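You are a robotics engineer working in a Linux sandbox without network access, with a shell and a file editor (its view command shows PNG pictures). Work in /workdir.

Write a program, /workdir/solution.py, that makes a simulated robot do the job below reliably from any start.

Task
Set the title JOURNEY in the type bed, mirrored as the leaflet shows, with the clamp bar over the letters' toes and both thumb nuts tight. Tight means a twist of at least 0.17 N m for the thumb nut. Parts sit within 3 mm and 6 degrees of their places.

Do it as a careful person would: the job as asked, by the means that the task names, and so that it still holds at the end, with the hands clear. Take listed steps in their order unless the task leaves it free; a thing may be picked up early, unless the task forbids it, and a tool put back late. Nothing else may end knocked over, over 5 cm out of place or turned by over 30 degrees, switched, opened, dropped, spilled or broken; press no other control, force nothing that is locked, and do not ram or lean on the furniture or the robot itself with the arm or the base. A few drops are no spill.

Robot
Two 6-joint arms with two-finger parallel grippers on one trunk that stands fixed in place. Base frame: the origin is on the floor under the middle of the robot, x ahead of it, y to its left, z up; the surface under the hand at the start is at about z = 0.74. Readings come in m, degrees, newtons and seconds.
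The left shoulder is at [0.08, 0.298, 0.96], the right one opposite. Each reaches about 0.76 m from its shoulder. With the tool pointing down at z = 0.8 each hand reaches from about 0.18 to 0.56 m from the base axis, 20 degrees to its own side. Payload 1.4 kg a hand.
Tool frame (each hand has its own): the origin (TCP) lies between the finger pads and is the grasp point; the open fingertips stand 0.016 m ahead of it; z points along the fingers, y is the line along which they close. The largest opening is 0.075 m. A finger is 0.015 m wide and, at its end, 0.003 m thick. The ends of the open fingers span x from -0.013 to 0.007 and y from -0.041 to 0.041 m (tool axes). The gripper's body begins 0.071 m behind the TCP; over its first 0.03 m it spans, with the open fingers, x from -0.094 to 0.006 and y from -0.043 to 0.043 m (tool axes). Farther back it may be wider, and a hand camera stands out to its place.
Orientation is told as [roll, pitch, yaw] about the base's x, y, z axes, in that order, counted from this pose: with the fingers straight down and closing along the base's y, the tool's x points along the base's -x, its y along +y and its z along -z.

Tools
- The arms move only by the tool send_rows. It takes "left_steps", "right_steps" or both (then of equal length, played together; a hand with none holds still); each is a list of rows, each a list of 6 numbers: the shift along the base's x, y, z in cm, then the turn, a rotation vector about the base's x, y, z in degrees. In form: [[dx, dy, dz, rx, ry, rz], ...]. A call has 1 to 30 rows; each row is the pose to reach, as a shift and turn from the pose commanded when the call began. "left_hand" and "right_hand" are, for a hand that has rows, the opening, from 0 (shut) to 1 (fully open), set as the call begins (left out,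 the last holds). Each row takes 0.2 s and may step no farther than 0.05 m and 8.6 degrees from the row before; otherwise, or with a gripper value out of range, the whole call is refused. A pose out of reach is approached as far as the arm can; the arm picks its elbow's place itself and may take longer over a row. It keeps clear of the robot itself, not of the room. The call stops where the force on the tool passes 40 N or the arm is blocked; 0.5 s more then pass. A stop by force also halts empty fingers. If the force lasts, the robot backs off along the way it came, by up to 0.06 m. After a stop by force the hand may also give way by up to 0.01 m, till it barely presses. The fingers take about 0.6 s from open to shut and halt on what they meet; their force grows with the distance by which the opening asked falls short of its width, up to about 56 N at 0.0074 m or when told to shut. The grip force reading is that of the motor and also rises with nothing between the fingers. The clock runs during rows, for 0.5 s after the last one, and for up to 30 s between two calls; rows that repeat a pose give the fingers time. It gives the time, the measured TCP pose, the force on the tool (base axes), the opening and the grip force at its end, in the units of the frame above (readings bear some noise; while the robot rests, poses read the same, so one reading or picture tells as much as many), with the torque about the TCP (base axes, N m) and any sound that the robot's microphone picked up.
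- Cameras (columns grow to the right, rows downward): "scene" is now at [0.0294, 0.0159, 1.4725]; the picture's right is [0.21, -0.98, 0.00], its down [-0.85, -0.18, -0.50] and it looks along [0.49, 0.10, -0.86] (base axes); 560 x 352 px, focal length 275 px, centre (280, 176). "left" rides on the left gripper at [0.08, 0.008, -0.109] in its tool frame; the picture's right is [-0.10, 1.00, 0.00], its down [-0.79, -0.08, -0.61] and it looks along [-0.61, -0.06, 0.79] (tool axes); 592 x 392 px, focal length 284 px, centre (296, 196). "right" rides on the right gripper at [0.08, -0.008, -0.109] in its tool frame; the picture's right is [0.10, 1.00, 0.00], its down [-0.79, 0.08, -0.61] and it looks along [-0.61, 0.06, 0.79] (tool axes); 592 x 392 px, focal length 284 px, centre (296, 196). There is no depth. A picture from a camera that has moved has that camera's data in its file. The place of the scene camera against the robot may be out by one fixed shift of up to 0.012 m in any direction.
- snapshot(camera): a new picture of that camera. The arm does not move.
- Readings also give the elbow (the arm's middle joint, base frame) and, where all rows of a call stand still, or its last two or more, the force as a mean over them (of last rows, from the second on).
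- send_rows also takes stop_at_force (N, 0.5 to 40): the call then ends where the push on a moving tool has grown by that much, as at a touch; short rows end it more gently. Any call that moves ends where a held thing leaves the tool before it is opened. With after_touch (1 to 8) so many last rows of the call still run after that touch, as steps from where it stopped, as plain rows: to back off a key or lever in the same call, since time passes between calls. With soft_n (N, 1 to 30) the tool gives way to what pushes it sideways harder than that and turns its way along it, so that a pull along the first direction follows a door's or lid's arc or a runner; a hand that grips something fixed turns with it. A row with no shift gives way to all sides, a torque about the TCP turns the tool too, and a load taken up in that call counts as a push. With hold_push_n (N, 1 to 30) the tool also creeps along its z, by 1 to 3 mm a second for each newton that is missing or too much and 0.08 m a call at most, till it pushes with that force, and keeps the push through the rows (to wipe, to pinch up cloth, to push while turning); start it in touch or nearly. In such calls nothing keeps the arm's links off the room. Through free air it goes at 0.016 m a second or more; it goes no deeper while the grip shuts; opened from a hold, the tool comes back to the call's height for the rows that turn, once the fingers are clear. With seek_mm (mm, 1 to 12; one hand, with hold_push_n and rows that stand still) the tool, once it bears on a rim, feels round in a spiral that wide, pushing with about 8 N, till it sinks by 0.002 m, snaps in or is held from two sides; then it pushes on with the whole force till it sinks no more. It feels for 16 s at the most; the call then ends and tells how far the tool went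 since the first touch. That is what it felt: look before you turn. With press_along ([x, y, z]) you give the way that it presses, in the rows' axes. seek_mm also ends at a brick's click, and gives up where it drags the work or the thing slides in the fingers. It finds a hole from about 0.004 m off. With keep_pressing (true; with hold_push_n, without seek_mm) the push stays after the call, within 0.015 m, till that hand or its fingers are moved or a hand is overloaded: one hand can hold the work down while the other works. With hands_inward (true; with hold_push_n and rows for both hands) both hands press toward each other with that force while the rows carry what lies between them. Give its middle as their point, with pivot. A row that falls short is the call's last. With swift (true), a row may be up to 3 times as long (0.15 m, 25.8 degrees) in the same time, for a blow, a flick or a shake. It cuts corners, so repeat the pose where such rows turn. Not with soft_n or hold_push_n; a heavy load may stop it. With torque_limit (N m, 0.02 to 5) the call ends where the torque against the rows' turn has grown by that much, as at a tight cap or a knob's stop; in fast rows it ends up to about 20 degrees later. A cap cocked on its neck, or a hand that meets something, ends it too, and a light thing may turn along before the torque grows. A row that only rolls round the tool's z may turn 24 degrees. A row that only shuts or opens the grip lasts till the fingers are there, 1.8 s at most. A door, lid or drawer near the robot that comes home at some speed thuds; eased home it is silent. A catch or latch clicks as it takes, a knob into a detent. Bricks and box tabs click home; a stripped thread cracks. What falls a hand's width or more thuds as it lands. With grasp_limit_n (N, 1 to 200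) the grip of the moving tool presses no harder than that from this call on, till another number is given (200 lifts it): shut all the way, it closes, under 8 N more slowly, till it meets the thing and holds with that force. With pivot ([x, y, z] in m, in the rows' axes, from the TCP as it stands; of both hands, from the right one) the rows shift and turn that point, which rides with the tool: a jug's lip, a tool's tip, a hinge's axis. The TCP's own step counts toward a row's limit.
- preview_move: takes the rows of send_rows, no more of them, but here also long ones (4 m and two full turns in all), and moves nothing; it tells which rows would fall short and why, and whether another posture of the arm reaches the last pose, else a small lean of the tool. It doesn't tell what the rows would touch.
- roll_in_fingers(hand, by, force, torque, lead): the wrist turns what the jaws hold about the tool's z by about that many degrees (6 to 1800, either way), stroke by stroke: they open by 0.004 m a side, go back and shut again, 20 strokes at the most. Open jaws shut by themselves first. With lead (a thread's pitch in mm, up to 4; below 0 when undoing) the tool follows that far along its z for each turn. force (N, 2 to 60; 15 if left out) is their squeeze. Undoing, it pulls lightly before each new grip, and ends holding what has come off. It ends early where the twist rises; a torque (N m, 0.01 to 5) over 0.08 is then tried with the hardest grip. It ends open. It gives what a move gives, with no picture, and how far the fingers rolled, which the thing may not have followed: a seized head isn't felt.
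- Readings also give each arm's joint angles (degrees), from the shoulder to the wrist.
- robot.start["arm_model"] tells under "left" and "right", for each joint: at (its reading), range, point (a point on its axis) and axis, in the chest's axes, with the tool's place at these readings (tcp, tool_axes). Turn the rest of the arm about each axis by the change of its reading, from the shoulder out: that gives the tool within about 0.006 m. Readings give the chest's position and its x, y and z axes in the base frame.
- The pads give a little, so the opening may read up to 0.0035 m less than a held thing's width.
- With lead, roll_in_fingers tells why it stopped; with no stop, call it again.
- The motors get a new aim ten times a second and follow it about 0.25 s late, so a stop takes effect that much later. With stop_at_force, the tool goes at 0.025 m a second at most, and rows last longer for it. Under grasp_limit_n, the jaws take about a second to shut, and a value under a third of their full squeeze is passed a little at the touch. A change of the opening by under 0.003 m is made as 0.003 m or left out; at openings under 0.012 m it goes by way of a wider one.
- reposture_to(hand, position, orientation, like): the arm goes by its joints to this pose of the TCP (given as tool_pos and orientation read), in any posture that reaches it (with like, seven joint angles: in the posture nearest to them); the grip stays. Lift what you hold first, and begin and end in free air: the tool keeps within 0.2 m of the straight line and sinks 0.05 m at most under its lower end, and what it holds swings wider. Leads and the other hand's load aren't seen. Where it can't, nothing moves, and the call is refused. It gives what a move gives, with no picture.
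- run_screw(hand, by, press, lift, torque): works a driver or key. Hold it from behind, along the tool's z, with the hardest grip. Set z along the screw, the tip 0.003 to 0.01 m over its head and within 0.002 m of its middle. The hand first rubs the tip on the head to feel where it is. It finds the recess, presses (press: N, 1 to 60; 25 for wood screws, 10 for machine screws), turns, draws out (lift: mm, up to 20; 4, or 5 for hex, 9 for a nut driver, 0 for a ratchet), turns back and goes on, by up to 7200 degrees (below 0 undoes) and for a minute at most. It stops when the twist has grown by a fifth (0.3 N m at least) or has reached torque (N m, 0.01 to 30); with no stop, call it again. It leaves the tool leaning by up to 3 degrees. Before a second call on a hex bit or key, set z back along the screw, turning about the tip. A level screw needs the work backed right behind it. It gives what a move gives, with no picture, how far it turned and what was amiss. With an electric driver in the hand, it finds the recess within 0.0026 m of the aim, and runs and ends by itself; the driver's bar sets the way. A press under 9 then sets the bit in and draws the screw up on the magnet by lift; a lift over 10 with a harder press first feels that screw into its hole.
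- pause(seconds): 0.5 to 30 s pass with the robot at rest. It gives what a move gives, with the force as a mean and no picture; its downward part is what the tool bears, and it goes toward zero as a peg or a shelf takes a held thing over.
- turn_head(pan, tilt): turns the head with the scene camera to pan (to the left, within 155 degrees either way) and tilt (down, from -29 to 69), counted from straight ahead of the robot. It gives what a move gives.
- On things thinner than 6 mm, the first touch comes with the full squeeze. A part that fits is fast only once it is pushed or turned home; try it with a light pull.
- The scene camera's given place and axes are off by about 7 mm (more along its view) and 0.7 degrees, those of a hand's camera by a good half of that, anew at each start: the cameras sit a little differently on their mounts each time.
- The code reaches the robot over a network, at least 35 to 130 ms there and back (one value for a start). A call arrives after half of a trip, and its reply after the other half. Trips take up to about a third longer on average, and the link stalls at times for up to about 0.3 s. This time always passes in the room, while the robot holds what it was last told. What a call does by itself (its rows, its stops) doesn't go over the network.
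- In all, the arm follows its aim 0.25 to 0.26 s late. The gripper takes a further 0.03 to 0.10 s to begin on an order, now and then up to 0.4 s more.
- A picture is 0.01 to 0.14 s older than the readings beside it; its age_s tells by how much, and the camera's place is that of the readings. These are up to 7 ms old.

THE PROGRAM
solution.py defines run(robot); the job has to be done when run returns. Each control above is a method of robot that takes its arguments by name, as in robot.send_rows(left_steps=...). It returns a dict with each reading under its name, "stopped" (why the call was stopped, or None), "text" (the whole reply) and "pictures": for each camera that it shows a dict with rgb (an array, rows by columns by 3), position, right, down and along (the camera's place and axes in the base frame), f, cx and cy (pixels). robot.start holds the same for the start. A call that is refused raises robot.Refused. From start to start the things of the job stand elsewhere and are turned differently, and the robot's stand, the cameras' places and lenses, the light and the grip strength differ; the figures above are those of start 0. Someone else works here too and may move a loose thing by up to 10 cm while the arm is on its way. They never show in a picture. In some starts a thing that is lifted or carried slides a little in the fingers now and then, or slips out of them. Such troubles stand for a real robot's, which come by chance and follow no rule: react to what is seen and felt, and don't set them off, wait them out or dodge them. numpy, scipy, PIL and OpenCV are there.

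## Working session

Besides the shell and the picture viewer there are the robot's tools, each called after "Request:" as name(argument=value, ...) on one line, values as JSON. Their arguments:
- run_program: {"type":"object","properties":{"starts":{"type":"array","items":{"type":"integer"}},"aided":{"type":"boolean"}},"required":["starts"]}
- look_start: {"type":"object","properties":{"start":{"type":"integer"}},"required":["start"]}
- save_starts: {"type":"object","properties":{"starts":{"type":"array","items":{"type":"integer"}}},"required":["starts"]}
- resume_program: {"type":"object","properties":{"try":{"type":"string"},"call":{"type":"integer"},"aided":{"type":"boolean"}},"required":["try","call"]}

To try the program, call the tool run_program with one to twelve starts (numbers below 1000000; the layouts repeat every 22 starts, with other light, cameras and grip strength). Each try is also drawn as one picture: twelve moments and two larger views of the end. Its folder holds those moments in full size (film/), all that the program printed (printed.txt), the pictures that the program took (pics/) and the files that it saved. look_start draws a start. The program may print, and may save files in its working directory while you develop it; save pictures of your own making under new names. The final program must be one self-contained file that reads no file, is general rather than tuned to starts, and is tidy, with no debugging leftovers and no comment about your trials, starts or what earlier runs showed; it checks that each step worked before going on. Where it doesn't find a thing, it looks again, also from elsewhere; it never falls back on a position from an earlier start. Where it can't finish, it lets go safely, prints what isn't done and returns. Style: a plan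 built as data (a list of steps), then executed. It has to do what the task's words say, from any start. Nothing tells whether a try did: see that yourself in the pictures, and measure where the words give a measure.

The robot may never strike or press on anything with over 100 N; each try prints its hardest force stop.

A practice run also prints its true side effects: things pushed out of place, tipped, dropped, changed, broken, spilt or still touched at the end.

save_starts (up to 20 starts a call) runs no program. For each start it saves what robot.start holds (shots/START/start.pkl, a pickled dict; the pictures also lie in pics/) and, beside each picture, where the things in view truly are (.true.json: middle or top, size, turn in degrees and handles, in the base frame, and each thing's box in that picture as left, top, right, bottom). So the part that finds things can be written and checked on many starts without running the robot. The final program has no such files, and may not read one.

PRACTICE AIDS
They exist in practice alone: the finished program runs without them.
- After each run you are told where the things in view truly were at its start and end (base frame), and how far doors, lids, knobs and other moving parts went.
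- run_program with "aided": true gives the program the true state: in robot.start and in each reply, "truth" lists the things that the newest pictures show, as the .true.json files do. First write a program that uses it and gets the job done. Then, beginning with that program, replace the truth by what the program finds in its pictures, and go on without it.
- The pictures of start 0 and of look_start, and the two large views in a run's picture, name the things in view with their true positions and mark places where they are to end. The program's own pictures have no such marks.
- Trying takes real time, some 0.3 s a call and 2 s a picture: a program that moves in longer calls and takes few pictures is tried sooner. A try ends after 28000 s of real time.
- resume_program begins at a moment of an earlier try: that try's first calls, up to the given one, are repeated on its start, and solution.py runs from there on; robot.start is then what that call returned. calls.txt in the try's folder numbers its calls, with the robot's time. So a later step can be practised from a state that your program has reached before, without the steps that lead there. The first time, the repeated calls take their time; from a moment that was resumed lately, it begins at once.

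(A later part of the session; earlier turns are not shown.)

```bash
cd /workdir && cat src/k_steps.py; cat dev/hooks.py; cat build.sh dev/tr.sh dev/sum.sh dev/ed.py dev/vw.py dev/st.py
```

```text
# ---------------------------------------------------------------- the steps of the job

def get_bearings(bench):
    """Finds the bed and the boards, and learns each arm's errors by looking at the bed from many sides."""
    for arm in bench.arms.values():
        arm.place_camera(bench.robot.start["pictures"][arm.side])
    picture = bench.scene_picture()
    bench.overview = Overview(picture, move())
    if not bench.overview.things or bench.overview.things[0].name != "bed":
        raise Trouble("the type bed is not to be seen")
    bench.bed, sightings = bench.overview.things[0], []
    rough = bench.bed.pose
    for side in SIDES:
        arm, been, seen = bench.use(side), [], 0
        while seen < 6:
            if len(been) - seen > 3:
                raise Trouble(f"the {side} camera doesn't find the type bed")
            tools = np.concatenate([bench.viewpoints(arm, [bench.bed.middle], distance) for distance in (220, 260)])
            joints = inverse(side, tools) * (1, 1, 1, 1, 1, 0.4)
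            best = (np.min([length(joints - other) for other in been], 0) if been else
                    np.abs(tools[:, :3, 1] @ rough[:3, 0]) - tools[:, 2, 2]).argmax()
            been.append(joints[best])
            arm.travel(tools[best], gap=FULL_GAP)
            view = arm.view()
            fit = sight_bed(view, arm.tool, bench.bed.pose, 24 if seen else 60, (0,) if sightings else (0, 180))
            if fit.score > BED_SEEN:
                rough = rough @ rz(180 * (fit.pose[:3, 0] @ rough[:3, 0] < 0))
                seen += 1
                sightings.append(Sighting(arm, view, fit))
                arm.place_camera(view.picture)
                bench.bed.pose, misfits = reconcile(list(bench.arms.values()), sightings, rough)
    if np.sort(misfits)[-3] > 6:
        raise Trouble("the sightings of the type bed don't agree")
    bench.bed_home, bench.scene_error = bench.bed.pose, bench.bed.pose @ inv(rough)
    bench.overview = Overview(picture, bench.scene_error)
    bench.boards = [thing for thing in bench.overview.things if thing.name in BOARDS]


def take_stock(bench):
    """Looks at everything that lies on either side of the bed."""
    spots = bench.overview.spots
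    for side in ("right", "left"):
        bench.survey(bench.use(side), spots[SIDES[side] * (spots[:, 1] - bench.bed.middle[1]) > 0])


def slot(name):
    """A letter's place in the bed's frame, in the row that runs from right to left."""
    before = sum(WIDTHS[other] for other in TITLE[:TITLE.index(name)])
    return move(sum(map(WIDTHS.get, TITLE)) / 2 - before - WIDTHS[name] / 2, REAR - 1 - HALF_DEPTH, FLOOR)


NUTS = {"first nut": 1, "second nut": -1}
PLACES = {**{name: slot(name) for name in TITLE}, "bar": move(0, STUD_Y, LEDGE_TOP + 0.3),
          **{key: move(end * STUD_X, STUD_Y, LEDGE_TOP + 0.3 + BAR_THICKNESS) for key, end in NUTS.items()}}


def working_strain(bench, beds):
    """What it costs the arms to reach the row, the bar's knob and the studs with the bed at these poses."""
    def best(side, tools):
        arm, tools = bench.arms[side], beds[:, None] @ np.array(tools)
        return np.minimum((arm.strain(tools) + squeeze(arm.ahead_of_body(tools), 15)).min(1), 50)

    total = sum(best("left", [slot(name) @ move(z=14) @ rz(turn) @ DOWN @ ry(-nod) @ move(z=-TIP)
                              for turn in (0, 180) for nod in (0, 10, 20, 30)]) for name in "JRY") / 2
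    for x, turn in itertools.product((-STUD_X, STUD_X), (0, 60, 120)):
        total += best("right", [move(x, STUD_Y, 46) @ rz(turn + half) @ DOWN for half in (0, 180)]) / 3
    return total


def sweeping_cost(bench, shifts):
    """What it costs to slide the bed by these shifts, for the things that it would meet."""
    rim = at(bench.bed.pose, bench.bed.shape.points[bench.bed.shape.points[:, 2] == FEET][::2] + (0, 0, 6))
    swept = rim + (shifts[:, None] * np.linspace(0, 1, 13)[:, None])[:, :, None]
    costs = np.zeros(len(shifts))
    for thing in bench.boards + bench.loose:
        clear = thing.distance(swept).min(-1)
        costs += np.maximum(0, np.minimum(clear[:, 0], 10) - clear.min(1)) * (0.2 if thing.name in LETTERS else 0.6)
    return costs


def slide_bed(bench, shift, handle, grips):
    """Slides the bed over the table by one of these grips on a handle, given in the bed's frame."""
    def costs(arm):
        tools = bench.bed.pose @ handle @ grips.tool
        leads = move(*shift + 45 * unit(shift)) @ tools
        return (bench.strain(arm, tools, grips.width + OPENING) + grips.cost + arm.strain(move(*shift) @ tools)
                + np.minimum(squeeze(arm.ahead_of_body(leads), 15), 4)
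                + length(np.cross(unit(shift), tools[:, :3, 3] - bench.bed.middle)[:, 2:]) / 25)

    side = min(SIDES, key=lambda side: costs(bench.arms[side]).min())
    arm = bench.use(side)
    if np.isinf(costs(arm).min()):
        raise Trouble("neither hand can get a grip on the type bed")
    grip = grips.pick(costs(arm).argmin())
    arm.travel(bench.bed.pose @ handle @ grip.tool @ move(z=-STANDOFF), gap=grip.width + OPENING)
    if not bench.see_bed(arm.view(), arm):
        bench.find_bed(arm)
        raise Trouble("the type bed isn't where it was")
    tool = bench.bed.pose @ handle @ grip.tool
    arm.reach(tool @ move(z=-22), 1.5)
    arm.reach(tool)
    arm.shut(grip.width, 200)
    bench.bed.pose = level(move(*arm.drag(shift)) @ bench.bed.pose, TABLE)
    arm.let_go()
    bench.find_bed(arm)


def bring_bed_near(bench):
    """Draws the bed to where both arms can work on it."""
    shifts = disc(240, 15)
    for _ in range(4):
        strains = working_strain(bench, np.array([move(*shift) @ bench.bed.pose for shift in shifts]))
        here = strains[length(shifts).argmin()]
        fair = strains <= here
        costs = strains[fair] + sweeping_cost(bench, shifts[fair]) + length(shifts[fair]) / 100
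        if here < costs.min() + 1:
            return
        slide_bed(bench, shifts[fair][costs.argmin()], move(), grips_on("bed"))


def room_for(bench, name):
    """Between which x a letter's middle can lie, given the fences and the letters already set."""
    def edges(names, side):
        return [bench.parts[other].pose[0, 3] + side * WIDTHS[other] / 2 for other in names if other in bench.parts]

    before, after = TITLE.split(name)
    return (max([-POCKET_END] + edges(after, 1)) + WIDTHS[name] / 2,
            min([POCKET_END] + edges(before, -1)) - WIDTHS[name] / 2)


def see_part(bench, view, key):
    """The pose in the bed's frame that a part shows near where it was thought to be, and how sure that is."""
    part = bench.parts[key]
    others = [thing for other, thing in zip(bench.parts, bench.mounted) if other != key]
    trust = belief(3, (3, 3, 1.5)) if key in WIDTHS else belief(3, (0.7, 0.7, 4))
    shifts = disc(4, 1) if key in WIDTHS else disc(1, 1, range(-8, 5))
    fit = view.behind(others + [bench.bed]).search(part.shape, [bench.bed.pose @ part.pose], shifts, trust, 1,
                                                   (2, 2, 1.5, 1, 1))[0]
    return inv(bench.bed.pose) @ fit.pose, fit.score


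def sits(bench, view, key):
    """Whether a part shows in its place, or for a nut on its way down there; if so, its pose is brought up to date."""
    seen, score = see_part(bench, view, key)
    if key in WIDTHS:
        miss = apart(seen @ move(z=FACE), PLACES[key] @ move(z=FACE))
        fine = length(miss[:3]) < 7 and (np.abs(miss[3:]) < (4, 2.8, 4)).all()
        seated = level(seen @ move(z=FACE), FLOOR)
    else:
        miss = apart(seen, PLACES[key])
        fine = tilt(seen) < 5 and length(miss[3:5]) < 3 and miss[5] < (3 if key == "bar" else 9.5)
        seated = move(z=miss[5]) @ PLACES[key]
    if fine and score > 0.62:
        bench.parts[key].pose = seated
    return fine and score > 0.62


def inspect(bench, arm, keys, from_here=True):
    """Makes sure that these parts sit in their places; those that no picture shows so count as loose again."""
    def views():
        if from_here and bench.see_bed(view := arm.view(), arm):
            yield view
        yield from bench.views_of_bed(arm, np.mean([PLACES[key][:3, 3] for key in keys], 0), 190)

    doubts = 0
    for view in itertools.islice(views(), 3):
        keys = [key for key in keys if not sits(bench, view, key)]
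        doubts += 1
        if not keys:
            return
    if not doubts:
        raise Trouble("the type bed is not to be seen")
    for key in keys:
        bench.dismount(key)
    raise Trouble(f"not in place: {', '.join(keys)}")


def leave(bench, arm, key, frame):
    """Lets go of the held part, which is to be at this pose in the bed's frame, and checks that it is."""
    bench.parts[key] = Thing(arm.load.name, frame)
    arm.ease(2)
    arm.let_go()
    inspect(bench, arm, [key])


def check_bed(bench):
    """Looks over what has been set, and clears the bed of anything that is out of place."""
    def strays():
        return [thing for thing in bench.loose if bench.on_bed(thing.middle)]

    if bench.parts:
        inspect(bench, bench.use("right"), list(bench.parts), from_here=False)
    if any(key in bench.parts for key in NUTS) and not all(key in bench.parts for key in (*TITLE, "bar")):
        raise Trouble("a nut is on while a part under it is out of place")
    if "bar" in bench.parts and not all(name in bench.parts for name in TITLE):
        bench.dismount("bar")
    if spots := [thing.middle for thing in strays()] + [place for place in bench.lost if bench.on_bed(place)]:
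        bench.survey(bench.use("right"), np.array(spots) * (1, 1, 0) + (0, 0, TABLE + 25), thorough=True)
    for _ in range(8):
        if not strays():
            return
        clear_away(bench, max(strays(), key=lambda thing: thing.middle[2]))
    raise Trouble("the bed couldn't be cleared")


def set_letter(bench, name, toward):
    """Lowers a letter onto the ledge beside its place and snugs it in, toward one end of the row or neither."""
    arm, goal = fetch(bench, name, [PLACES[name]])
    low, high = room_for(bench, name)
    toward *= high - low > 7
    entry = move({1: high - 3.5, 0: (low + high) / 2, -1: low + 3.5}[toward] - goal[0, 3], -3, BODY) @ goal
    feel_in(bench, arm, entry, np.outer(np.arange(-3, 3.1, 1.5), (1, 0, 0)),
            lambda: held_at(bench, arm)[2, 3] < entry[2, 3] - 5)
    work(bench, arm, [(0, 0, FLOOR + 3 - held_at(bench, arm)[2, 3])])
    for _ in range(3):
        arm.ease(0.5)
        work(bench, arm, [(12 * toward, 0, 0), (7 * toward, 13, 0), (6 * toward, 9, -11)])
        if held_at(bench, arm)[2, 3] < FLOOR + 7 and caught(bench, arm):
            work(bench, arm, [(8 * toward, 6, -4)])
            return leave(bench, arm, name, move(held_at(bench, arm)[0, 3] - goal[0, 3], 0.5) @ goal)
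    raise Trouble(f"the {name} doesn't go down into the bed")


def over_studs(frame):
    return move(z=STUD_TOP - frame[2, 3]) @ frame


def lay_bar(bench):
    """Feels with the bar's holes for the studs and rocks it down onto the toes."""
    def goes_down():
        before, height = np.inf, held_at(bench, arm)[2, 3]
        while LEDGE_TOP + 2 < height < before - 1:
            arm.ease(3)
            work(bench, arm, [(0, 10, 0), (0, -10, 0), (0, 0, -7)])
            before, height = height, held_at(bench, arm)[2, 3]
        return height < LEDGE_TOP + 5

    arm, goal = fetch(bench, "bar", [over_studs(PLACES["bar"]) @ rz(turn) for turn in (0, 180)])
    feel_in(bench, arm, goal, disc(2.2, 1.5), goes_down)
    leave(bench, arm, "bar", PLACES["bar"])


def put_nut(bench, key):
    """Sets a nut, hub down, on the plain tip of its stud."""
    arm, goal = fetch(bench, "nut", [over_studs(PLACES[key]) @ rz(turn) for turn in range(0, 360, 15)])
    feel_in(bench, arm, goal, disc(2.8, 1.4), lambda: caught(bench, arm))
    leave(bench, arm, key, move(z=5) @ PLACES[key])


def sweep_round(bench, arm, key):
    """The longest clockwise sweep of the hand round a nut, as poses in the bed's frame."""
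    tools = np.array([PLACES[key] @ move(z=9 + TIP) @ rz(-turn) @ DOWN for turn in np.arange(0, 720, 7.5)])
    runs, _ = ndimage.label((arm.slack(bench.bed.pose @ tools) > 4) & (arm.ahead_of_body(bench.bed.pose @ tools) > 3))
    if np.bincount(runs, minlength=2)[1:].max() < 8:
        raise Trouble(f"the hand has no room to turn the {key}")
    return tools[runs == 1 + np.bincount(runs)[1:].argmax()]


def twist_home(arm, tool):
    """Turns a nut in small steps with the hardest grip; tells whether it holds against more than the twist asked."""
    arm.follow([tool @ rz(-5)])
    arm.reach(tool @ rz(-5))
    friction = max(0, np.mean([arm.twist(2.5) for _ in range(2)]))
    arm.shut(2 * NUT_RADIUS, 200)
    torques = [arm.twist(2.5) - friction]
    while len(torques) < 14 and min(torques[-2:]) < 1.9 * TIGHT:
        torques.append(arm.twist(2.5) - friction)
    arm.ease()
    arm.loosen()
    return np.sort(torques)[-3:].mean() > 1.4 * TIGHT


def tighten(bench, key):
    """Spins a nut down stroke by stroke till it stops the hand, then twists it tight."""
    arm = bench.use("right")
    sweep = sweep_round(bench, arm, key)
    arm.travel(bench.bed.pose @ sweep[0] @ move(z=-STANDOFF), gap=2 * NUT_RADIUS + OPENING)
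    inspect(bench, arm, [key])
    tools = bench.bed.pose @ sweep
    arm.travel(tools[0] @ move(z=-20))
    arm.reach(tools[0])
    for _ in range(480 // len(tools)):
        arm.shut(2 * NUT_RADIUS)
        free = arm.follow(move(z=-2) @ tools, torque_limit=0.12)
        arm.loosen()
        if not free:
            middle = len(tools) // 2 - 2
            if twist_home(arm, tools[middle]):
                break
            arm.follow(tools[middle::-1])
        else:
            arm.follow(tools[::-1])
    else:
        raise Trouble(f"the {key} doesn't come tight")
    arm.back_off()
    inspect(bench, arm, [key])
    if bench.parts[key].pose[2, 3] > PLACES[key][2, 3] + 3:
        raise Trouble(f"the {key} is stuck before it is down on the bar")


def clear_hands(bench):
    bench.use(None)


class Step(typing.NamedTuple):
    aim: str
    action: typing.Callable
    details: tuple = ()
    part: str = None        # what the step adds to the bed; it is due again if that is later found out of place


PLAN = [
    Step("find the type bed", get_bearings),
    Step("find the parts", take_stock),
    Step("draw the bed within reach", bring_bed_near),
    Step("have the bed in order", check_bed),
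    *(Step(f"set the {name}", set_letter, (name, toward), name)
      for name, toward in zip("JOURYEN", (1, 1, 1, 1, -1, -1, 0))),
    Step("check the row", check_bed),
    Step("lay the clamp bar", lay_bar, (), "bar"),
    Step("check the row under the bar", check_bed),
    *(step for key in NUTS for step in (Step(f"put on the {key}", put_nut, (key,), key),
                                        Step(f"tighten the {key}", tighten, (key,), key))),
    Step("check the whole", check_bed),
    Step("take the hands away", clear_hands),
]
ATTEMPTS = 7


def run(robot):
    bench, finished, failures = Bench(robot), set(), collections.Counter()
    while due := [step for step in PLAN if step not in finished]:
        step = due[0]
        if failures[step] == ATTEMPTS:
            print("Not done:", "; ".join(step.aim for step in due))
            return
        try:
            step.action(bench, *step.details)
            finished.add(step)
        except (Trouble, robot.Refused) as trouble:
            print(f"Trying to {step.aim}: {trouble}.")
            failures[step] += 1
            recover(bench)
            finished = {step for step in finished if step.action != check_bed}
        finished = {step for step in finished if step.part in (None, *bench.parts)}
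    print("Done.")

import sys,pickle,time,traceback,os,builtins
np.set_printoptions(suppress=True,linewidth=200)
RESUME=None; STEPS=None
class Spy:
    def __init__(s,robot,n=0): s._r=robot; s.start=robot.start; s.Refused=robot.Refused; s.n=n; s.f=open('trace.txt','w'); s.truth=None
    def note(s,*a): builtins.print('   #',*a,file=s.f,flush=True)
    def __getattr__(s,name):
        fn=getattr(s._r,name)
        def call(**kw):
            short=' '.join(f'{len(v)}r{np.round(v[-1],2).tolist()}' if k.endswith('steps') else f'{k}={round(v,3) if isinstance(v,float) else v}' for k,v in kw.items())
            try: r=fn(**kw)
            except Exception as e:
                builtins.print('EXC',name,short,e,file=s.f,flush=True); raise
            s.n+=1
            if name=='snapshot': s.truth=r.get('truth')
            side=kw.get('hand') or ('left' if 'left_steps' in kw else 'right')
            head=' | '.join(l for l in r.get('text','').split('\n') if l and not l.startswith(('left_','right_','time_s','chest','head pan','left joints','right joints')))[:420] if name!='snapshot' else ''
            builtins.print(s.n,name,short,*[r.get(side+k) for k in ('_tool_pos','_contact_force','_finger_gap') if side+k in r and name!='snapshot'],head,file=s.f,flush=True)
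            return r
        return call
def print(*a):
    builtins.print(*a,f'[{SPY.n}]'); SPY.note('PRINT',*a)
def r1(x): return np.round(x,1).tolist()
def overlay(view,things,tag):
    s=2; im=cv2.resize((255*(np.asarray(view.picture['rgb'])/255.)**.8).astype(np.uint8),None,fx=s,fy=s,interpolation=cv2.INTER_CUBIC)
    for t in things:
        P,_=view.behind([o for o in things if o is not t]).edges_of(t.shape,t.pose)
        for u in view.pixels(P): cv2.circle(im,tuple(np.clip(np.round((u+.5)*s-.5),-9,2000).astype(int).tolist()),0,(0,255,0),-1)
        u=np.clip(view.pixels(t.middle),-999,999)
        if t.score: cv2.putText(im,t.name.replace('letter ','').replace(' wide','')+' %.2f'%t.score,(int(u[0]*s)-20,int(u[1]*s-20*s)),0,0.5,(255,0,255),1)
    pickle.dump(dict(n=SPY.n,tag=tag,pic={**view.picture,'rgb':cv2.imencode('.png',np.asarray(view.picture['rgb']))[1]},cam=view.camera,free=np.packbits(view.free),things=[(t.name,t.pose,t.score) for t in things],truth=SPY.truth),open('views.pkl','ab'))
    cv2.putText(im,f'{SPY.n} {tag}',(5,25),0,.8,(255,255,0),2); cv2.imwrite(f'dbg_{SPY.n:04d}.jpg',im[...,::-1])
def true_near(p,kind=''):
    T=[t for t in SPY.truth or [] if kind in t['name']]
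    if not T: return None
    return min(T,key=lambda t:length(np.array(t['centre'])*1000-p))
def wrap(owner,name,after):
    f=getattr(owner,name) if not isinstance(owner,dict) else owner[name]
    def g(*a,**k):
        r=f(*a,**k); after(r,*a,**k); return r
    if isinstance(owner,dict): owner[name]=g
    else: setattr(owner,name,g)
_search=View.search
def search(self,*a,**k):
    r=_search(self,*a,**k); View.last=r[0]; return r
View.search=search
def scene(b,arm): return b.flat+b.mounted+b.loose+([Thing(arm.load.name,arm.tool@arm.load.pose)] if arm.load else [])
def a_look(view,b,arm,focus=None,thorough=False):
    overlay(view,scene(b,arm),'look'); SPY.note('look',' '.join(f"{t.name.replace('letter ','').replace(' wide','')}:{t.score:.2f}@{t.middle.round().astype(int).tolist()}/{tilt(t.pose):.0f}" for t in b.loose if view.has(t.middle,5) or (focus and same_place(t,focus))))
wrap(Bench,'look',a_look)
def a_bed(ok,b,view,arm,*a):
    overlay(view,scene(b,arm),'bed'); t=true_near(b.bed.middle,'bed')
    SPY.note('bed',ok,round(View.last.score,2),r1(b.bed.pose[:3,3]),round(heading(b.bed.pose),2),round(tilt(b.bed.pose),2),(t['centre'],t['yaw']) if t else '',
      ('load in bed',r1(apart(inv(b.bed.pose)@arm.tool@arm.load.pose,move()))) if arm.load else '')
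wrap(Bench,'see_bed',a_bed)
_see_load=Bench.see_load
def see_load(b,view,arm):
    old=arm.load.pose
    try: _see_load(b,view,arm)
    finally:
        overlay(view,scene(b,arm),'load'); m=at(arm.tool@arm.load.pose,arm.load.shape.middle); t=true_near(m)
        c=move(*arm.load.shape.middle)
        SPY.note('load',arm.load.name,round(View.last.score,2),'change',r1(apart(arm.load.pose@c,old@c)),'gap',round(arm.gap,1),'z',round(m[2],1),t['centre'] if t else '')
Bench.see_load=see_load
wrap(globals(),'plan_grip',lambda r,b,arm,t,c: SPY.note('plan',t.name,r1(t.middle),'w',r[1].width,'tilt',round(180-tilt(r[0]@r[1].tool)),'grip',r1(r[1].tool[:3,3]),r1(r[1].tool[:3,2]),'drop',None if r[2] is None else r1(r[2][:3,3])))
wrap(globals(),'see_part',lambda r,b,view,key: (overlay(view,b.flat+[Thing(b.parts[key].name,b.bed.pose@r[0],r[1])],'part'),SPY.note('part',key,r1(apart(r[0]@move(z=FACE*(key in WIDTHS)),PLACES[key]@move(z=FACE*(key in WIDTHS)))),round(r[1],2))))
wrap(Arm,'reach',lambda r,arm,goal,*a,**k: SPY.note('reach miss',r1(apart(arm.tool,goal)),'lag',r1(apart(arm.aim,arm.read))))
wrap(globals(),'work',lambda r,b,arm,*a: SPY.note('held',r1(apart(held_at(b,arm),rz(180*round(heading(held_at(b,arm))/180)))),'lag',r1(apart(arm.aim,arm.read))))
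def save(b,i):
    keep=b.robot; b.robot=None
    for a in b.arms.values(): a.robot=None; a.reply={k:v for k,v in a.reply.items() if k!='pictures'}
    pickle.dump(to_plain(b),open(f'step{i:02d}_call{SPY.n}.pkl','wb'))
    b.robot=keep
    for a in b.arms.values(): a.robot=keep
def to_plain(o):
    if isinstance(o,(Bench,Arm,Thing,Overview)): return ('OBJ',type(o).__name__,{k:to_plain(v) for k,v in vars(o).items() if k!='view'})
    if isinstance(o,list): return [to_plain(x) for x in o]
    if isinstance(o,dict): return {k:to_plain(v) for k,v in o.items()}
    return o
def from_plain(o):
    if isinstance(o,tuple) and len(o)==3 and isinstance(o[0],str) and o[0]=='OBJ':
        x=object.__new__(globals()[o[1]]); vars(x).update(dict(barred=[]) if o[1]=="Arm" else {}); vars(x).update(from_plain(o[2])); return x
    if isinstance(o,list): return [from_plain(x) for x in o]
    if isinstance(o,dict): return {k:from_plain(v) for k,v in o.items()}
    return o
wrap(globals(),'caught',lambda r,*a: SPY.note('caught',r))
_run=run; _Bench=Bench
wrap(Arm,'twist',lambda r,arm,a: SPY.note('twist',round(r,2),'lag',r1(apart(arm.aim,arm.read)[:3]),'gap',round(arm.gap,1)))
RECHECK=False
class Traced:
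    def __init__(s,orig,fn): s.orig,s.fn=orig,fn
    def __call__(s,*a): return s.fn(*a)
    def __eq__(s,o): return o is s.orig or o is s
    def __hash__(s): return id(s)
def run(robot):
    global SPY,PLAN,Bench
    first=0
    if RESUME:
        first,n=int(os.path.basename(RESUME)[4:6]),int(RESUME.split('call')[1][:-4]); SPY=Spy(robot,n)
        b=from_plain(pickle.load(open(RESUME,'rb'))); b.robot=SPY
        for a in b.arms.values(): a.robot=SPY
    else: SPY=Spy(robot); b=Bench(SPY)
    def traced(i,step):
        def action(bench,*a):
            global Bench,BENCH
            BENCH=b; Bench=_Bench; save(b,i); SPY.note('STEP',i,step.aim); step.action(bench,*a)
        return step._replace(action=Traced(step.action,action))
    PLAN=[traced(i,s) for i,s in enumerate(PLAN) if (i>=first or s.action is check_bed and i==3 and RECHECK) and (STEPS is None or i in STEPS)]
    Bench=lambda r:b
    t0=time.time()
    try: _run(SPY)
    except Exception: print(traceback.format_exc()[-900:])
    Bench=_Bench; save(b,99)
    builtins.print('end; wall',round(time.time()-t0),'cpu',round(time.process_time()))
wrap(Arm,'dab',lambda r,arm,*a: SPY.note('dab',r1(held_at(BENCH,arm)[:3,3])))
#!/bin/bash
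# build.sh [debug tail]
cd /workdir; cat src/*.py > dev/sol.py; cp dev/sol.py solution.py; for f in "$@"; do cat $f >> solution.py; done
#!/bin/bash
# tr.sh run from to [grep -v pattern]
awk -v a=$2 -v b=$3 '/^[0-9]+ /{n=$1} n>=a && n<=b' /workdir/runs/$1/trace.txt | grep -v "${4:-snapshot}" | sed -E 's/\(\[0\.[0-9., -]+\], -?[0-9.]+\)//; s/send_rows //; s/; the commanded pose is now the measured one//' | cut -c1-${W:-190}
#!/bin/bash
for r in /workdir/runs/$1_*; do echo "== $(basename $r): dabs $(grep -c '# dab' $r/trace.txt) caughtF $(grep -c 'caught False' $r/trace.txt) plans $(grep -c '# plan' $r/trace.txt)"; done
def sub(path, old, new, count=1):
    path='/workdir/src/'+path
    s=open(path).read()
    assert s.count(old)>=1, (path, old)
    open(path,'w').write(s.replace(old,new,count))
def between(path, start, end, new):
    """replace from start (inclusive) up to end (exclusive)"""
    path='/workdir/src/'+path
    s=open(path).read()
    i=s.index(start); j=s.index(end,i+1) if end else len(s)
    open(path,'w').write(s[:i]+new+s[j:])
import sys,pickle,glob,time; sys.path.insert(0,'/workdir/dev')
from sol import *
np.set_printoptions(suppress=True,linewidth=200)
def views(run,tags=None):
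    f=open(f'/workdir/runs/{run}/views.pkl','rb')
    while True:
        try: d=pickle.load(f)
        except EOFError: return
        if tags and d['tag'] not in tags: continue
        d['pic']['rgb']=cv2.imdecode(d['pic']['rgb'],1); v=View(d['pic'],d['cam']); v.free=np.unpackbits(d['free']).reshape(v.free.shape)
        d['things']=[Thing(*t) for t in d['things']]
        yield d,v
def r1(x): return np.round(x,1).tolist()
import sys,pickle,glob; sys.path.insert(0,'/workdir/dev')
from vw import *
import sol
def from_plain(o):
    if isinstance(o,tuple) and len(o)==3 and isinstance(o[0],str) and o[0]=='OBJ':
        x=object.__new__(getattr(sol,o[1])); x.barred=[]; vars(x).update(from_plain(o[2])); return x
    if isinstance(o,list): return [from_plain(x) for x in o]
    if isinstance(o,dict): return {k:from_plain(v) for k,v in o.items()}
    return o
def bench_at(run,step,k=0):
    f=sorted(glob.glob(f'/workdir/runs/{run}/step{step:02d}_*.pkl'),key=lambda f:int(f.split('call')[1][:-4]))[k]
    return from_plain(pickle.load(open(f,'rb')))
```

```bash
cd /workdir && ls runs | tail -8; for s in 67 73 74 75; do echo "== $s"; cat runs/028_*$s/printed.txt | cut -c1-170 | head -40; done
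```

```text
026_start73
027_start72
028_start67
028_start71
028_start72
028_start73
028_start74
028_start75
== 67
Trying to set the U: the U doesn't go down into the bed. [223]
Trying to put on the second nut: the right arm was held up (it fell short). [656]
Done. [829]
end; wall 1785 cpu 109
== 73
Trying to set the R: the left arm was held up (it fell short). [297]
Withdrawing: the left arm was held up (it fell short). [304]
Withdrawing: the left arm was held up (it fell short). [311]
Withdrawing: the left arm was held up (it fell short). [318]
Trying to set the R: the R is not to be seen. [358]
Withdrawing: the left arm was held up (stopped in row 2 (left hand): the force on the tool passed its limit at 45 N (the readings are from after the stop); the commanded 
Withdrawing: the left arm was held up (stopped in row 4 (left hand): the force on the tool passed its limit at 46 N (the readings are from after the stop); the commanded 
Withdrawing: the left arm was held up (stopped in row 5 (left hand): the force on the tool passed its limit at 47 N (the readings are from after the stop); the commanded 
Trying to set the R: the R is not to be seen. [413]
Withdrawing: the left arm was held up (stopped in row 2 (left hand): the force on the tool passed its limit at 43 N (the readings are from after the stop); the commanded 
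Withdrawing: the left arm was held up (stopped in row 2 (left hand): the force on the tool passed its limit at 53 N (the readings are from after the stop); the commanded 
Withdrawing: the left arm was held up (stopped in row 5 (left hand): the force on the tool passed its limit at 40 N (the readings are from after the stop); the commanded 
Trying to set the R: the R is not to be seen. [465]
Withdrawing: the left arm was held up (stopped in row 2 (left hand): the force on the tool passed its limit at 44 N (the readings are from after the stop); the commanded 
Withdrawing: the left arm was held up (stopped in row 5 (left hand): the force on the tool passed its limit at 40 N (the readings are from after the stop); the commanded 
Withdrawing: the left arm was held up (stopped in row 2 (left hand): the force on the tool passed its limit at 49 N (the readings are from after the stop); the commanded 
Trying to set the R: the R is not to be seen. [517]
Withdrawing: the left arm was held up (stopped in row 4 (left hand): the force on the tool passed its limit at 42 N (the readings are from after the stop); the commanded 
Withdrawing: the left arm was held up (stopped in row 4 (left hand): the force on the tool passed its limit at 44 N (the readings are from after the stop); the commanded 
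Withdrawing: the left arm was held up (stopped in row 2 (left hand): the force on the tool passed its limit at 48 N (the readings are from after the stop); the commanded 
Trying to set the R: the R is not to be seen. [569]
Withdrawing: the left arm was held up (stopped in row 2 (left hand): the force on the tool passed its limit at 45 N (the readings are from after the stop); the commanded 
Withdrawing: the left arm was held up (stopped in row 4 (left hand): the force on the tool passed its limit at 47 N (the readings are from after the stop); the commanded 
Withdrawing: the left arm was held up (stopped in row 4 (left hand): the force on the tool passed its limit at 46 N (the readings are from after the stop); the commanded 
Trying to set the R: the R is not to be seen. [621]
Withdrawing: the left arm was held up (stopped in row 4 (left hand): the force on the tool passed its limit at 42 N (the readings are from after the stop); the commanded 
Withdrawing: the left arm was held up (stopped in row 4 (left hand): the force on the tool passed its limit at 42 N (the readings are from after the stop); the commanded 
Withdrawing: the left arm was held up (stopped in row 5 (left hand): the force on the tool passed its limit at 50 N (the readings are from after the stop); the commanded 
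Not done: set the R; set the Y; set the E; set the N; check the row; lay the clamp bar; check the row under the bar; put on the first nut; tighten the first nut; put on t
end; wall 1135 cpu 86
== 74
Trying to set the N: the N doesn't go down into the bed. [404]
Trying to lay the clamp bar: the bar doesn't sit in the fingers as it should. [468]
Trying to lay the clamp bar: the bar doesn't sit in the fingers as it should. [501]
Trying to put on the first nut: the right hand can't get at the nut. [547]
Trying to put on the first nut: the right hand can't get at the nut. [558]
Trying to put on the first nut: the right hand can't get at the nut. [570]
Trying to put on the first nut: the right hand can't get at the nut. [583]
Trying to put on the first nut: the right hand can't get at the nut. [596]
Trying to put on the first nut: the right hand can't get at the nut. [608]
Trying to put on the first nut: the right hand can't get at the nut. [618]
Not done: put on the first nut; tighten the first nut; put on the second nut; tighten the second nut; check the whole; take the hands away [631]
end; wall 1116 cpu 76
== 75
Trying to set the Y: the left hand can't get at the letter 18 wide. [327]
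Trying to set the Y: the left hand can't get at the letter 18 wide. [338]
Trying to set the Y: the left hand can't get at the letter 18 wide. [347]
Trying to set the Y: the left hand can't get at the letter 18 wide. [356]
Trying to set the Y: the left hand can't get at the letter 18 wide. [365]
Trying to set the Y: the left hand can't get at the letter 18 wide. [374]
Trying to set the Y: the left hand can't get at the letter 18 wide. [383]
Not done: set the Y; set the E; set the N; check the row; lay the clamp bar; check the row under the bar; put on the first nut; tighten the first nut; put on the second n
end; wall 776 cpu 130
```

```bash
cd /workdir && W=170 dev/tr.sh 028_start67 195 250; echo ......; W=170 dev/tr.sh 028_start67 630 668
```

```text
195 5r[-0.07, -0.24, -2.34, -0.16, 0.4, -0.72] [0.3338, 0.1881, 0.7919] [0.1, 0.4, -0.1] 0.0363 
196 2r[-0.14, 0.01, -0.07, -0.06, 0.23, -0.02] [0.3318, 0.1886, 0.7903] [-0.1, 0.9, 0.0] 0.0363 
   # reach miss [-0.3, 0.0, 0.1, 0.1, 0.4, -0.6] lag [0.1, 0.2, -0.2, -0.8, -0.5, -0.7]
197 5r[-0.3, -0.28, -2.1, 0.33, -0.03, -0.13] [0.3288, 0.1859, 0.7695] [-0.8, -0.2, -0.1] 0.0363 
   # reach miss [0.2, 0.1, -0.0, -0.0, 0.1, 0.1] lag [-0.1, 0.1, -0.1, -0.7, -0.6, -0.8]
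198 3r[0.0, 0.0, 0.0, 0.0, 0.0, 0.0] grasp_limit_n=25 left_hand=0.0 [0.3288, 0.1855, 0.7691] [0.0, 0.1, 0.3] 0.0252 
199 4r[0.0, 0.0, 3.6, 0.0, 0.0, 0.0] [0.327, 0.1868, 0.8026] [0.4, 0.4, -0.7] 0.0252 
   # load U 0.9 change [0.1, -0.3, -0.1, -0.1, 0.0, 0.5] gap 25.2 z 783.9 [0.325, 0.174, 0.785]
201 15r[4.09, -18.51, 5.11, 14.44, -7.27, 83.16] [0.3693, 0.0007, 0.8564] [-2.8, 2.8, -0.2] 0.0252 
202 8r[-2.88, -10.77, -2.9, -1.98, -7.36, 38.93] [0.3408, -0.1067, 0.8269] [-2.5, 4.8, -0.6] 0.0252 
203 2r[-0.0, 0.0, -0.55, 0.0, 0.0, 0.0] [0.3408, -0.1077, 0.8242] [-0.9, 0.6, -0.1] 0.0252 
204 2r[-0.05, 0.02, -0.2, 0.14, -0.05, 0.01] [0.3402, -0.1073, 0.8198] [-0.7, 1.2, -0.1] 0.0252 
   # reach miss [-0.1, 0.1, -0.1, 0.1, 0.2, -1.6] lag [0.2, -0.2, 0.1, -0.6, 0.0, -0.4]
   # load U 0.87 change [0.1, 0.0, 0.1, 0.4, 0.0, -0.7] gap 25.2 z 803.1 [0.337, -0.118, 0.797]
   # bed True 0.84 [373.1, -123.3, 741.8] 167.66 0.06  ('load in bed', [0.2, -0.3, -0.3, 22.6, 9.5, 49.8])
206 3r[0.1, -0.19, -0.94, 0.19, -0.38, 0.22] [0.3404, -0.1088, 0.8112] [-0.2, 0.9, -0.5] 0.0252 
   # reach miss [0.3, 0.1, -0.3, -0.9, 0.4, 0.7] lag [-0.0, -0.3, 0.4, 0.2, -0.4, -1.2]
   # load U 0.87 change [0.1, 0.0, 0.1, -0.0, -0.0, 0.0] gap 25.2 z 794.5 [0.337, -0.119, 0.789]
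   # bed True 0.8 [373.6, -123.2, 742.3] 167.94 0.09  ('load in bed', [-0.1, -0.1, -0.6, 22.6, 10.9, 40.6])
208 2r[0.1, -0.03, -0.29, -0.06, -0.05, 0.44] [0.3417, -0.1096, 0.8093] [-0.3, 0.4, 0.6] 0.0252 
209 2r[0.01, 0.02, -0.16, 0.06, 0.21, 0.09] [0.3417, -0.1088, 0.8043] [1.6, -0.8, 0.4] 0.0252 
210 2r[0.01, -0.03, 0.19, -0.29, -0.15, -0.07] [0.3412, -0.1092, 0.8057] [-0.6, 0.4, -0.1] 0.0252 
211 2r[0.04, -0.01, 0.1, -0.03, 0.09, -0.05] [0.3423, -0.1101, 0.8082] [-0.2, 0.1, 0.3] 0.0252 
212 2r[-0.03, 0.06, -0.08, 0.05, 0.14, -0.05] [0.3414, -0.1096, 0.8072] [-1.4, 0.9, 0.1] 0.0252 
   # reach miss [-0.1, -0.1, 0.1, -0.4, -0.3, 0.2] lag [-0.2, 0.1, 0.1, 0.4, 0.4, 0.5]
213 6r[-0.0, -0.0, -1.4, 0.0, 0.0, 0.0] [0.3417, -0.1098, 0.7955] [0.2, 1.1, 0.0] 0.0252 
   # held [0.1, 0.3, 0.2, 20.8, 11.8, 25.0] lag [-0.1, 0.3, -0.0, 0.1, 0.6, -1.8]
214 4r[-0.0, -0.0, -1.0, 0.0, 0.0, 0.0] [0.3415, -0.1095, 0.7908] [0.7, -0.8, 3.0] 0.0252 
   # held [0.1, 0.3, 0.2, 21.0, 11.5, 20.3] lag [-0.1, 0.3, -0.0, 0.3, 0.3, -7.2]
215 1r[-0.03, -0.03, 0.67, 0.05, -0.31, 0.02] [0.3401, -0.1099, 0.7907] [-4.3, 4.1, 0.2] 0.0252 
216 12r[-0.78, -0.75, -1.1, 0.0, 0.0, 0.0] [0.3357, -0.1127, 0.7864] [-0.5, 0.4, 2.4] 0.0252 
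   # held [-0.9, 0.3, 0.1, 26.3, 15.5, 15.7] lag [-1.1, 0.2, 0.1, -2.0, -4.3, -7.1]
217 1r[0.2, 0.43, 0.81, 1.07, -0.21, -0.08] [0.3369, -0.1112, 0.7863] [-2.6, 4.3, -0.5] 0.0252 
218 3r[-0.23, -1.08, 0.0, 0.0, 0.0, 0.0] [0.3316, -0.107, 0.7805] [-1.4, 4.1, 0.4] 0.0252 
   # held [-4.0, -1.9, 0.2, 32.8, 9.1, 8.5] lag [-3.5, -1.5, 0.0, 1.8, -16.5, 6.9]
219 5r[0.46, 2.15, -0.0, 0.0, 0.0, 0.0] [0.3434, -0.1161, 0.7944] [-2.2, 0.2, -0.7] 0.0252 
   # held [2.0, 3.3, 0.3, 16.4, 18.7, 25.3] lag [3.4, 2.4, -0.1, -5.4, 14.2, -7.0]
   # caught False
220 2r[0.54, -1.42, 0.65, -3.4, -2.39, 0.11] [0.3413, -0.112, 0.7938] [-2.9, 4.7, -0.3] 0.0252 
221 12r[-0.78, -0.75, -1.1, 0.0, 0.0, 0.0] [0.3365, -0.1241, 0.7944] [-0.2, -0.1, 3.8] 0.0252 
   # held [1.9, 3.8, 0.2, 21.6, 28.3, 25.5] lag [0.0, 0.6, 0.1, -0.9, 0.5, -11.5]
222 1r[0.09, -0.05, 1.1, -0.02, -0.61, -0.08] [0.3364, -0.124, 0.7948] [0.9, -0.9, 1.1] 0.0252 
223 12r[-0.78, -0.75, -1.1, 0.0, 0.0, 0.0] [0.3311, -0.1325, 0.7945] [-0.2, -0.6, 3.7] 0.0252 
   # held [2.4, 4.7, 0.4, 25.1, 38.1, 26.1] lag [0.6, 0.9, -0.1, -2.4, 0.9, -11.6]
   # PRINT Trying to set the U: the U doesn't go down into the bed.
224 pause seconds=0.5 [0.2207, -0.5301, 0.9497] [0.3, 0.3, -0.2] 0.0189 
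225 1r[0.24, -0.09, 1.16, -0.58, -0.91, 0.13] [0.3316, -0.1322, 0.7947] [-1.6, 1.4, 0.8] 0.0252 
226 4r[0.06, 0.01, 3.11, -0.13, -0.18, -0.02] [0.3309, -0.1303, 0.8205] [1.7, -0.5, 0.2] 0.0252 
227 21r[-0.79, 30.96, 0.2, 1.26, 5.95, 0.12] [0.3229, 0.1774, 0.8265] [-0.6, -1.0, -0.2] 0.0252 
228 4r[-0.03, 0.01, -3.6, 0.0, 0.0, 0.0] [0.3223, 0.1775, 0.7925] [-0.3, 0.2, 1.2] 0.0252 
229 5r[0.11, -0.02, -2.03, -0.23, 0.23, -0.22] [0.3245, 0.1768, 0.772] [-0.2, 0.4, 0.6] 0.0252 
   # reach miss [0.1, -0.1, -0.2, 1.0, -0.6, -0.2] lag [-0.3, 0.3, -0.0, 0.2, 0.3, -0.6]
230 3r[0.0, 0.0, 0.0, 0.0, 0.0, 0.0] left_hand=0.483 [0.3246, 0.1768, 0.7707] [1.1, -1.0, 0.1] 0.0359 
231 4r[-0.7, 0.08, 4.37, 0.28, 0.07, 0.12] [0.3171, 0.1793, 0.8126] [0.1, 1.0, 0.0] 0.0359 
232 pause seconds=0.5 [0.2207, -0.5301, 0.9497] [-0.2, 0.7, 0.3] 0.0189 
233 1r[0.07, -0.01, -0.03, 0.06, -0.08, 0.2] [0.2207, -0.5301, 0.9497] [-0.4, 0.1, -0.1] 0.0189 
   # STEP 3 have the bed in order
234 20r[-9.77, 35.21, 13.49, -2.87, 4.22, 60.72] [0.2191, 0.5292, 0.9473] [0.8, -0.3, -0.7] 0.0359 
235 15r[14.52, 26.09, -8.51, 2.0, 0.34, 87.39] [0.3651, -0.2694, 0.8651] [-1.7, -0.9, -1.0] 0.0189 
236 9r[-6.04, 16.68, -4.64, 0.85, 0.77, 47.04] [0.3062, -0.1028, 0.8194] [0.0, -0.1, -0.9] 0.0189 
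   # bed True 0.76 [371.6, -121.1, 739.0] 167.94 0.21  
   # part J [-1.8, 1.6, -0.5, 1.0, 0.5, -0.0] 0.86
   # part O [-1.3, 1.3, -0.1, 0.7, 1.3, 1.5] 0.86
   # STEP 6 set the U
238 15r[2.87, -31.11, 8.63, -1.92, -1.18, -87.49] [0.3342, -0.4132, 0.904] [-2.2, 0.9, 0.0] 0.0189 
239 9r[-11.42, -11.65, 4.54, -1.06, -0.01, -47.13] [0.2205, -0.5288, 0.9486] [-0.9, 1.1, -0.5] 0.0189 
   # plan U [344.0, 168.0, 753.5] w 26.0 tilt 10 grip [3.6, -0.0, 30.9] [-0.2, 0.0, -1.0] drop None
240 20r[9.57, -35.1, -13.4, 2.76, -4.9, -60.67] left_hand=0.493 [0.3159, 0.179, 0.8157] [-0.3, -0.4, 0.1] 0.0359 
   # look N:0.97@[259, 112, 749]/1 U:0.95@[344, 166, 752]/0
242 6r[0.34, -0.26, -2.41, 0.23, 0.28, 0.98] [0.32, 0.1763, 0.7928] [1.1, 0.3, 0.7] 0.0359 
   # reach miss [0.0, 0.1, -0.1, 0.7, -0.1, 1.2] lag [0.1, 0.1, 0.1, -0.9, 0.0, -0.9]
243 5r[0.28, -0.06, -2.29, -0.05, -0.07, 0.06] [0.322, 0.1751, 0.77] [-0.5, -0.3, 0.5] 0.0359 
244 2r[0.06, 0.04, -0.0, -0.05, -0.12, 0.04] [0.3232, 0.1753, 0.7693] [0.9, 0.5, -0.2] 0.0359 
   # reach miss [0.0, -0.0, 0.0, 0.4, -0.5, -0.6] lag [0.0, 0.0, 0.1, -0.7, 0.9, -0.3]
245 3r[0.0, 0.0, 0.0, 0.0, 0.0, 0.0] grasp_limit_n=25 left_hand=0.0 [0.3222, 0.1757, 0.7684] [0.2, -0.8, -0.2] 0.0252 
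246 4r[0.0, 0.0, 3.6, 0.0, 0.0, 0.0] [0.3202, 0.1772, 0.8023] [-0.3, 0.5, -0.1] 0.0252 
   # load U 0.8 change [0.1, 0.6, 0.0, -2.4, 0.1, 0.3] gap 25.2 z 784.1 [0.326, 0.172, 0.785]
248 21r[1.54, -28.29, 2.09, 1.76, -2.01, -1.49] [0.3369, -0.1059, 0.8271] [-1.8, 3.7, 0.1] 0.0252 
249 2r[-0.0, 0.01, -0.84, 0.0, 0.0, 0.0] [0.3377, -0.1072, 0.8181] [-1.3, 2.9, -0.7] 0.0252 
   # reach miss [-0.2, 0.2, -0.1, -0.2, -0.5, 0.6] lag [0.2, -0.2, 0.1, 0.2, 0.6, -0.6]
   # load U 0.81 change [-0.0, -0.1, 0.1, 0.5, -0.1, -0.9] gap 25.2 z 802.5 [0.337, -0.119, 0.797]
   # bed True 0.84 [373.0, -122.4, 741.7] 167.64 0.09  ('load in bed', [0.2, -0.1, 0.0, 22.5, 11.0, 49.3])
......
630 3r[0.0, 0.0, 0.0, -0.13, 0.0, -2.5] [0.2638, -0.0867, 0.7859] [1.5, -1.9, 1.1] 0.0222 
   # twist 0.28 lag [-0.1, -0.1, -3.1] gap 22.2
631 3r[0.0, 0.0, 0.0, -0.13, 0.0, -2.5] [0.264, -0.0869, 0.7859] [0.5, -1.0, 0.7] 0.0222 
   # twist 0.25 lag [-0.2, -0.1, -2.9] gap 22.2
632 3r[0.0, 0.0, 0.0, -0.13, 0.0, -2.5] [0.2638, -0.0868, 0.7859] [1.8, -2.0, 1.3] 0.0222 
   # twist 0.31 lag [-0.1, -0.0, -3.3] gap 22.2
633 3r[0.0, 0.0, 0.0, -0.13, 0.0, -2.5] [0.2639, -0.087, 0.7859] [1.1, -1.0, 1.0] 0.0222 
   # twist 0.34 lag [-0.1, 0.1, -3.6] gap 22.2
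634 3r[0.0, 0.0, 0.0, -0.13, 0.0, -2.5] [0.2636, -0.0868, 0.7859] [1.3, -2.5, 1.3] 0.0222 
   # twist 0.38 lag [-0.2, 0.2, -3.8] gap 22.2
635 1r[0.04, -0.17, -0.08, 0.25, -0.17, 3.82] [0.2629, -0.0872, 0.7858] [-0.9, -0.4, 0.0] 0.0222 
636 3r[0.0, 0.0, 0.0, 0.0, 0.0, 0.0] right_hand=0.443 [0.2641, -0.0869, 0.7863] [0.4, -0.2, 0.4] 0.0333 
637 5r[0.05, 0.02, 4.53, 0.1, -0.1, 0.4] [0.2635, -0.087, 0.8295] [-1.0, -0.3, -0.1] 0.0333 
   # bed True 0.82 [371.7, -121.1, 738.0] 167.86 0.01  
   # part first nut [-0.2, -0.6, 0.0, 0.3, 0.1, 1.3] 0.87
   # STEP 16 put on the second nut
   # plan nut [504.5, -257.9, 751.9] w 25.0 tilt 20 grip [-12.2, 0.0, 16.4] [0.9, -0.0, -0.3] drop [344.0, -209.3, 745.3]
639 15r[21.66, -11.87, -0.68, -18.42, -11.83, -85.66] right_hand=0.48 [0.4809, -0.2041, 0.8251] [3.6, 0.5, 0.4] 0.0363 
640 3r[1.28, -1.82, -1.21, -1.71, -1.26, -6.34] right_hand=0.48 [0.4934, -0.2221, 0.8135] [-1.8, 0.2, -0.4] 0.0363 
641 2r[-0.01, -0.0, -0.87, 0.0, 0.0, 0.0] [0.494, -0.2226, 0.8059] [-0.3, 0.4, -0.7] 0.0363 
   # look nut:0.97@[503, -258, 752]/90
643 6r[-0.28, -0.84, -2.39, -0.47, 0.28, -1.32] [0.4909, -0.2303, 0.7811] [0.5, -0.1, 0.4] 0.0363 
   # reach miss [-0.1, 0.2, -0.0, -0.3, 0.7, -1.0] lag [-0.1, 0.0, -0.5, -0.3, -1.6, -1.3]
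644 5r[-0.06, -0.81, -1.97, 0.16, -0.23, 0.05] [0.4911, -0.2386, 0.7622] [0.7, 0.2, 0.0] 0.0363 
645 2r[-0.06, 0.01, -0.06, -0.02, 0.11, 0.15] [0.4905, -0.239, 0.7608] [-0.3, 0.0, 0.2] 0.0363 
   # reach miss [0.1, -0.2, -0.1, 0.2, -0.6, -0.6] lag [-0.2, 0.3, -0.2, -1.1, -0.9, -1.3]
646 3r[0.0, 0.0, 0.0, 0.0, 0.0, 0.0] grasp_limit_n=25 right_hand=0.0 [0.4904, -0.2393, 0.7604] [0.8, 1.3, 1.0] 0.0226 
647 4r[0.0, 0.0, 3.6, 0.0, 0.0, 0.0] [0.4875, -0.2399, 0.7909] [-1.1, 0.1, -0.3] 0.0226 
   # load nut 0.89 change [-0.0, 0.3, -0.4, 0.1, 0.0, -1.1] gap 22.6 z 782.3 [0.491, -0.245, 0.782]
649 15r[-11.12, 3.25, 5.67, 5.9, 28.54, 85.05] [0.3784, -0.2095, 0.8492] [-1.1, -1.0, 0.0] 0.0226 
650 15r[-4.27, -0.21, -3.26, 4.08, 32.66, 90.93] [0.3351, -0.2103, 0.8174] [1.6, 0.5, -1.5] 0.0226 
651 1r[0.0, 0.0, 0.0, 0.0, 0.0, 0.0] [0.335, -0.2104, 0.8173] [0.4, 1.0, -0.9] 0.0226 
652 4r[-0.02, -0.02, -3.79, 0.0, -0.0, 0.0] [0.3356, -0.2095, 0.7817] [-0.6, -0.5, 1.0] 0.0226 
653 5r[-0.05, -0.02, -1.95, -0.53, 0.06, -0.27] [0.3356, -0.209, 0.7717] [-1.6, -2.3, 7.4] 0.0226 
654 3r[-0.05, -0.07, -0.95, 0.02, -0.45, -0.05] [0.3364, -0.2091, 0.7712] [-2.1, -1.9, 14.6] 0.0226 
655 3r[-0.13, -0.06, -0.9, 0.18, -0.06, 0.11] [0.3365, -0.2087, 0.7699] [-4.4, -3.0, 19.9] 0.0226 
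656 3r[-0.14, -0.1, -0.77, -0.17, 0.57, 0.06] [0.3369, -0.2097, 0.7708] [-5.7, -3.2, 24.8] 0.0226 
   # PRINT Trying to put on the second nut: the right arm was held up (it fell short).
657 pause seconds=0.5 [0.3369, -0.2095, 0.7707] [-5.2, -2.3, 26.1] 0.0226 
658 1r[-0.05, -0.02, -0.19, 0.12, 0.29, -0.2] [0.2192, 0.5302, 0.9467] [-0.1, 0.5, -0.3] 0.0363 
659 pause seconds=0.5 [0.337, -0.2096, 0.7708] [-4.9, -3.5, 25.2] 0.0226 
660 3r[0.53, 0.25, 3.49, 0.15, -0.45, 0.2] [0.3364, -0.2095, 0.7727] [0.4, 0.6, 2.1] 0.0226 
661 5r[-0.03, 0.03, 4.87, -0.13, 0.27, 0.29] [0.3364, -0.2101, 0.8167] [-0.3, -0.2, 0.2] 0.0226 
662 15r[-4.79, -0.71, 0.6, 8.09, -10.45, -87.36] [0.2884, -0.2166, 0.8234] [1.7, 1.0, -0.2] 0.0226 
663 15r[4.37, 0.79, -0.07, 8.61, 13.55, -91.71] [0.3317, -0.2097, 0.8233] [-0.2, 0.1, -1.6] 0.0226 
664 1r[0.0, 0.0, 0.0, 0.0, 0.0, 0.0] [0.3317, -0.2096, 0.8233] [-0.1, 0.6, -0.6] 0.0226 
665 4r[-0.03, 0.0, -3.59, -0.0, -0.0, 0.0] [0.3322, -0.2099, 0.7884] [-0.4, 0.6, -0.5] 0.0226 
666 5r[-0.01, 0.15, -1.9, 0.44, 0.04, -0.45] [0.332, -0.2084, 0.7694] [-0.3, -0.3, 0.0] 0.0226 
   # reach miss [0.1, -0.1, 0.1, -0.1, 0.0, 0.0] lag [0.4, 0.1, -0.6, 0.1, 1.4, 0.4]
667 3r[0.0, 0.0, 0.0, 0.0, 0.0, 0.0] right_hand=0.448 [0.3319, -0.2085, 0.7692] [-0.8, -0.4, 0.4] 0.0337 
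668 4r[0.08, -1.78, 4.13, -0.27, -0.27, 0.51] [0.331, -0.2245, 0.809] [0.4, 0.4, -0.4] 0.0337 
   # STEP 3 have the bed in order
```

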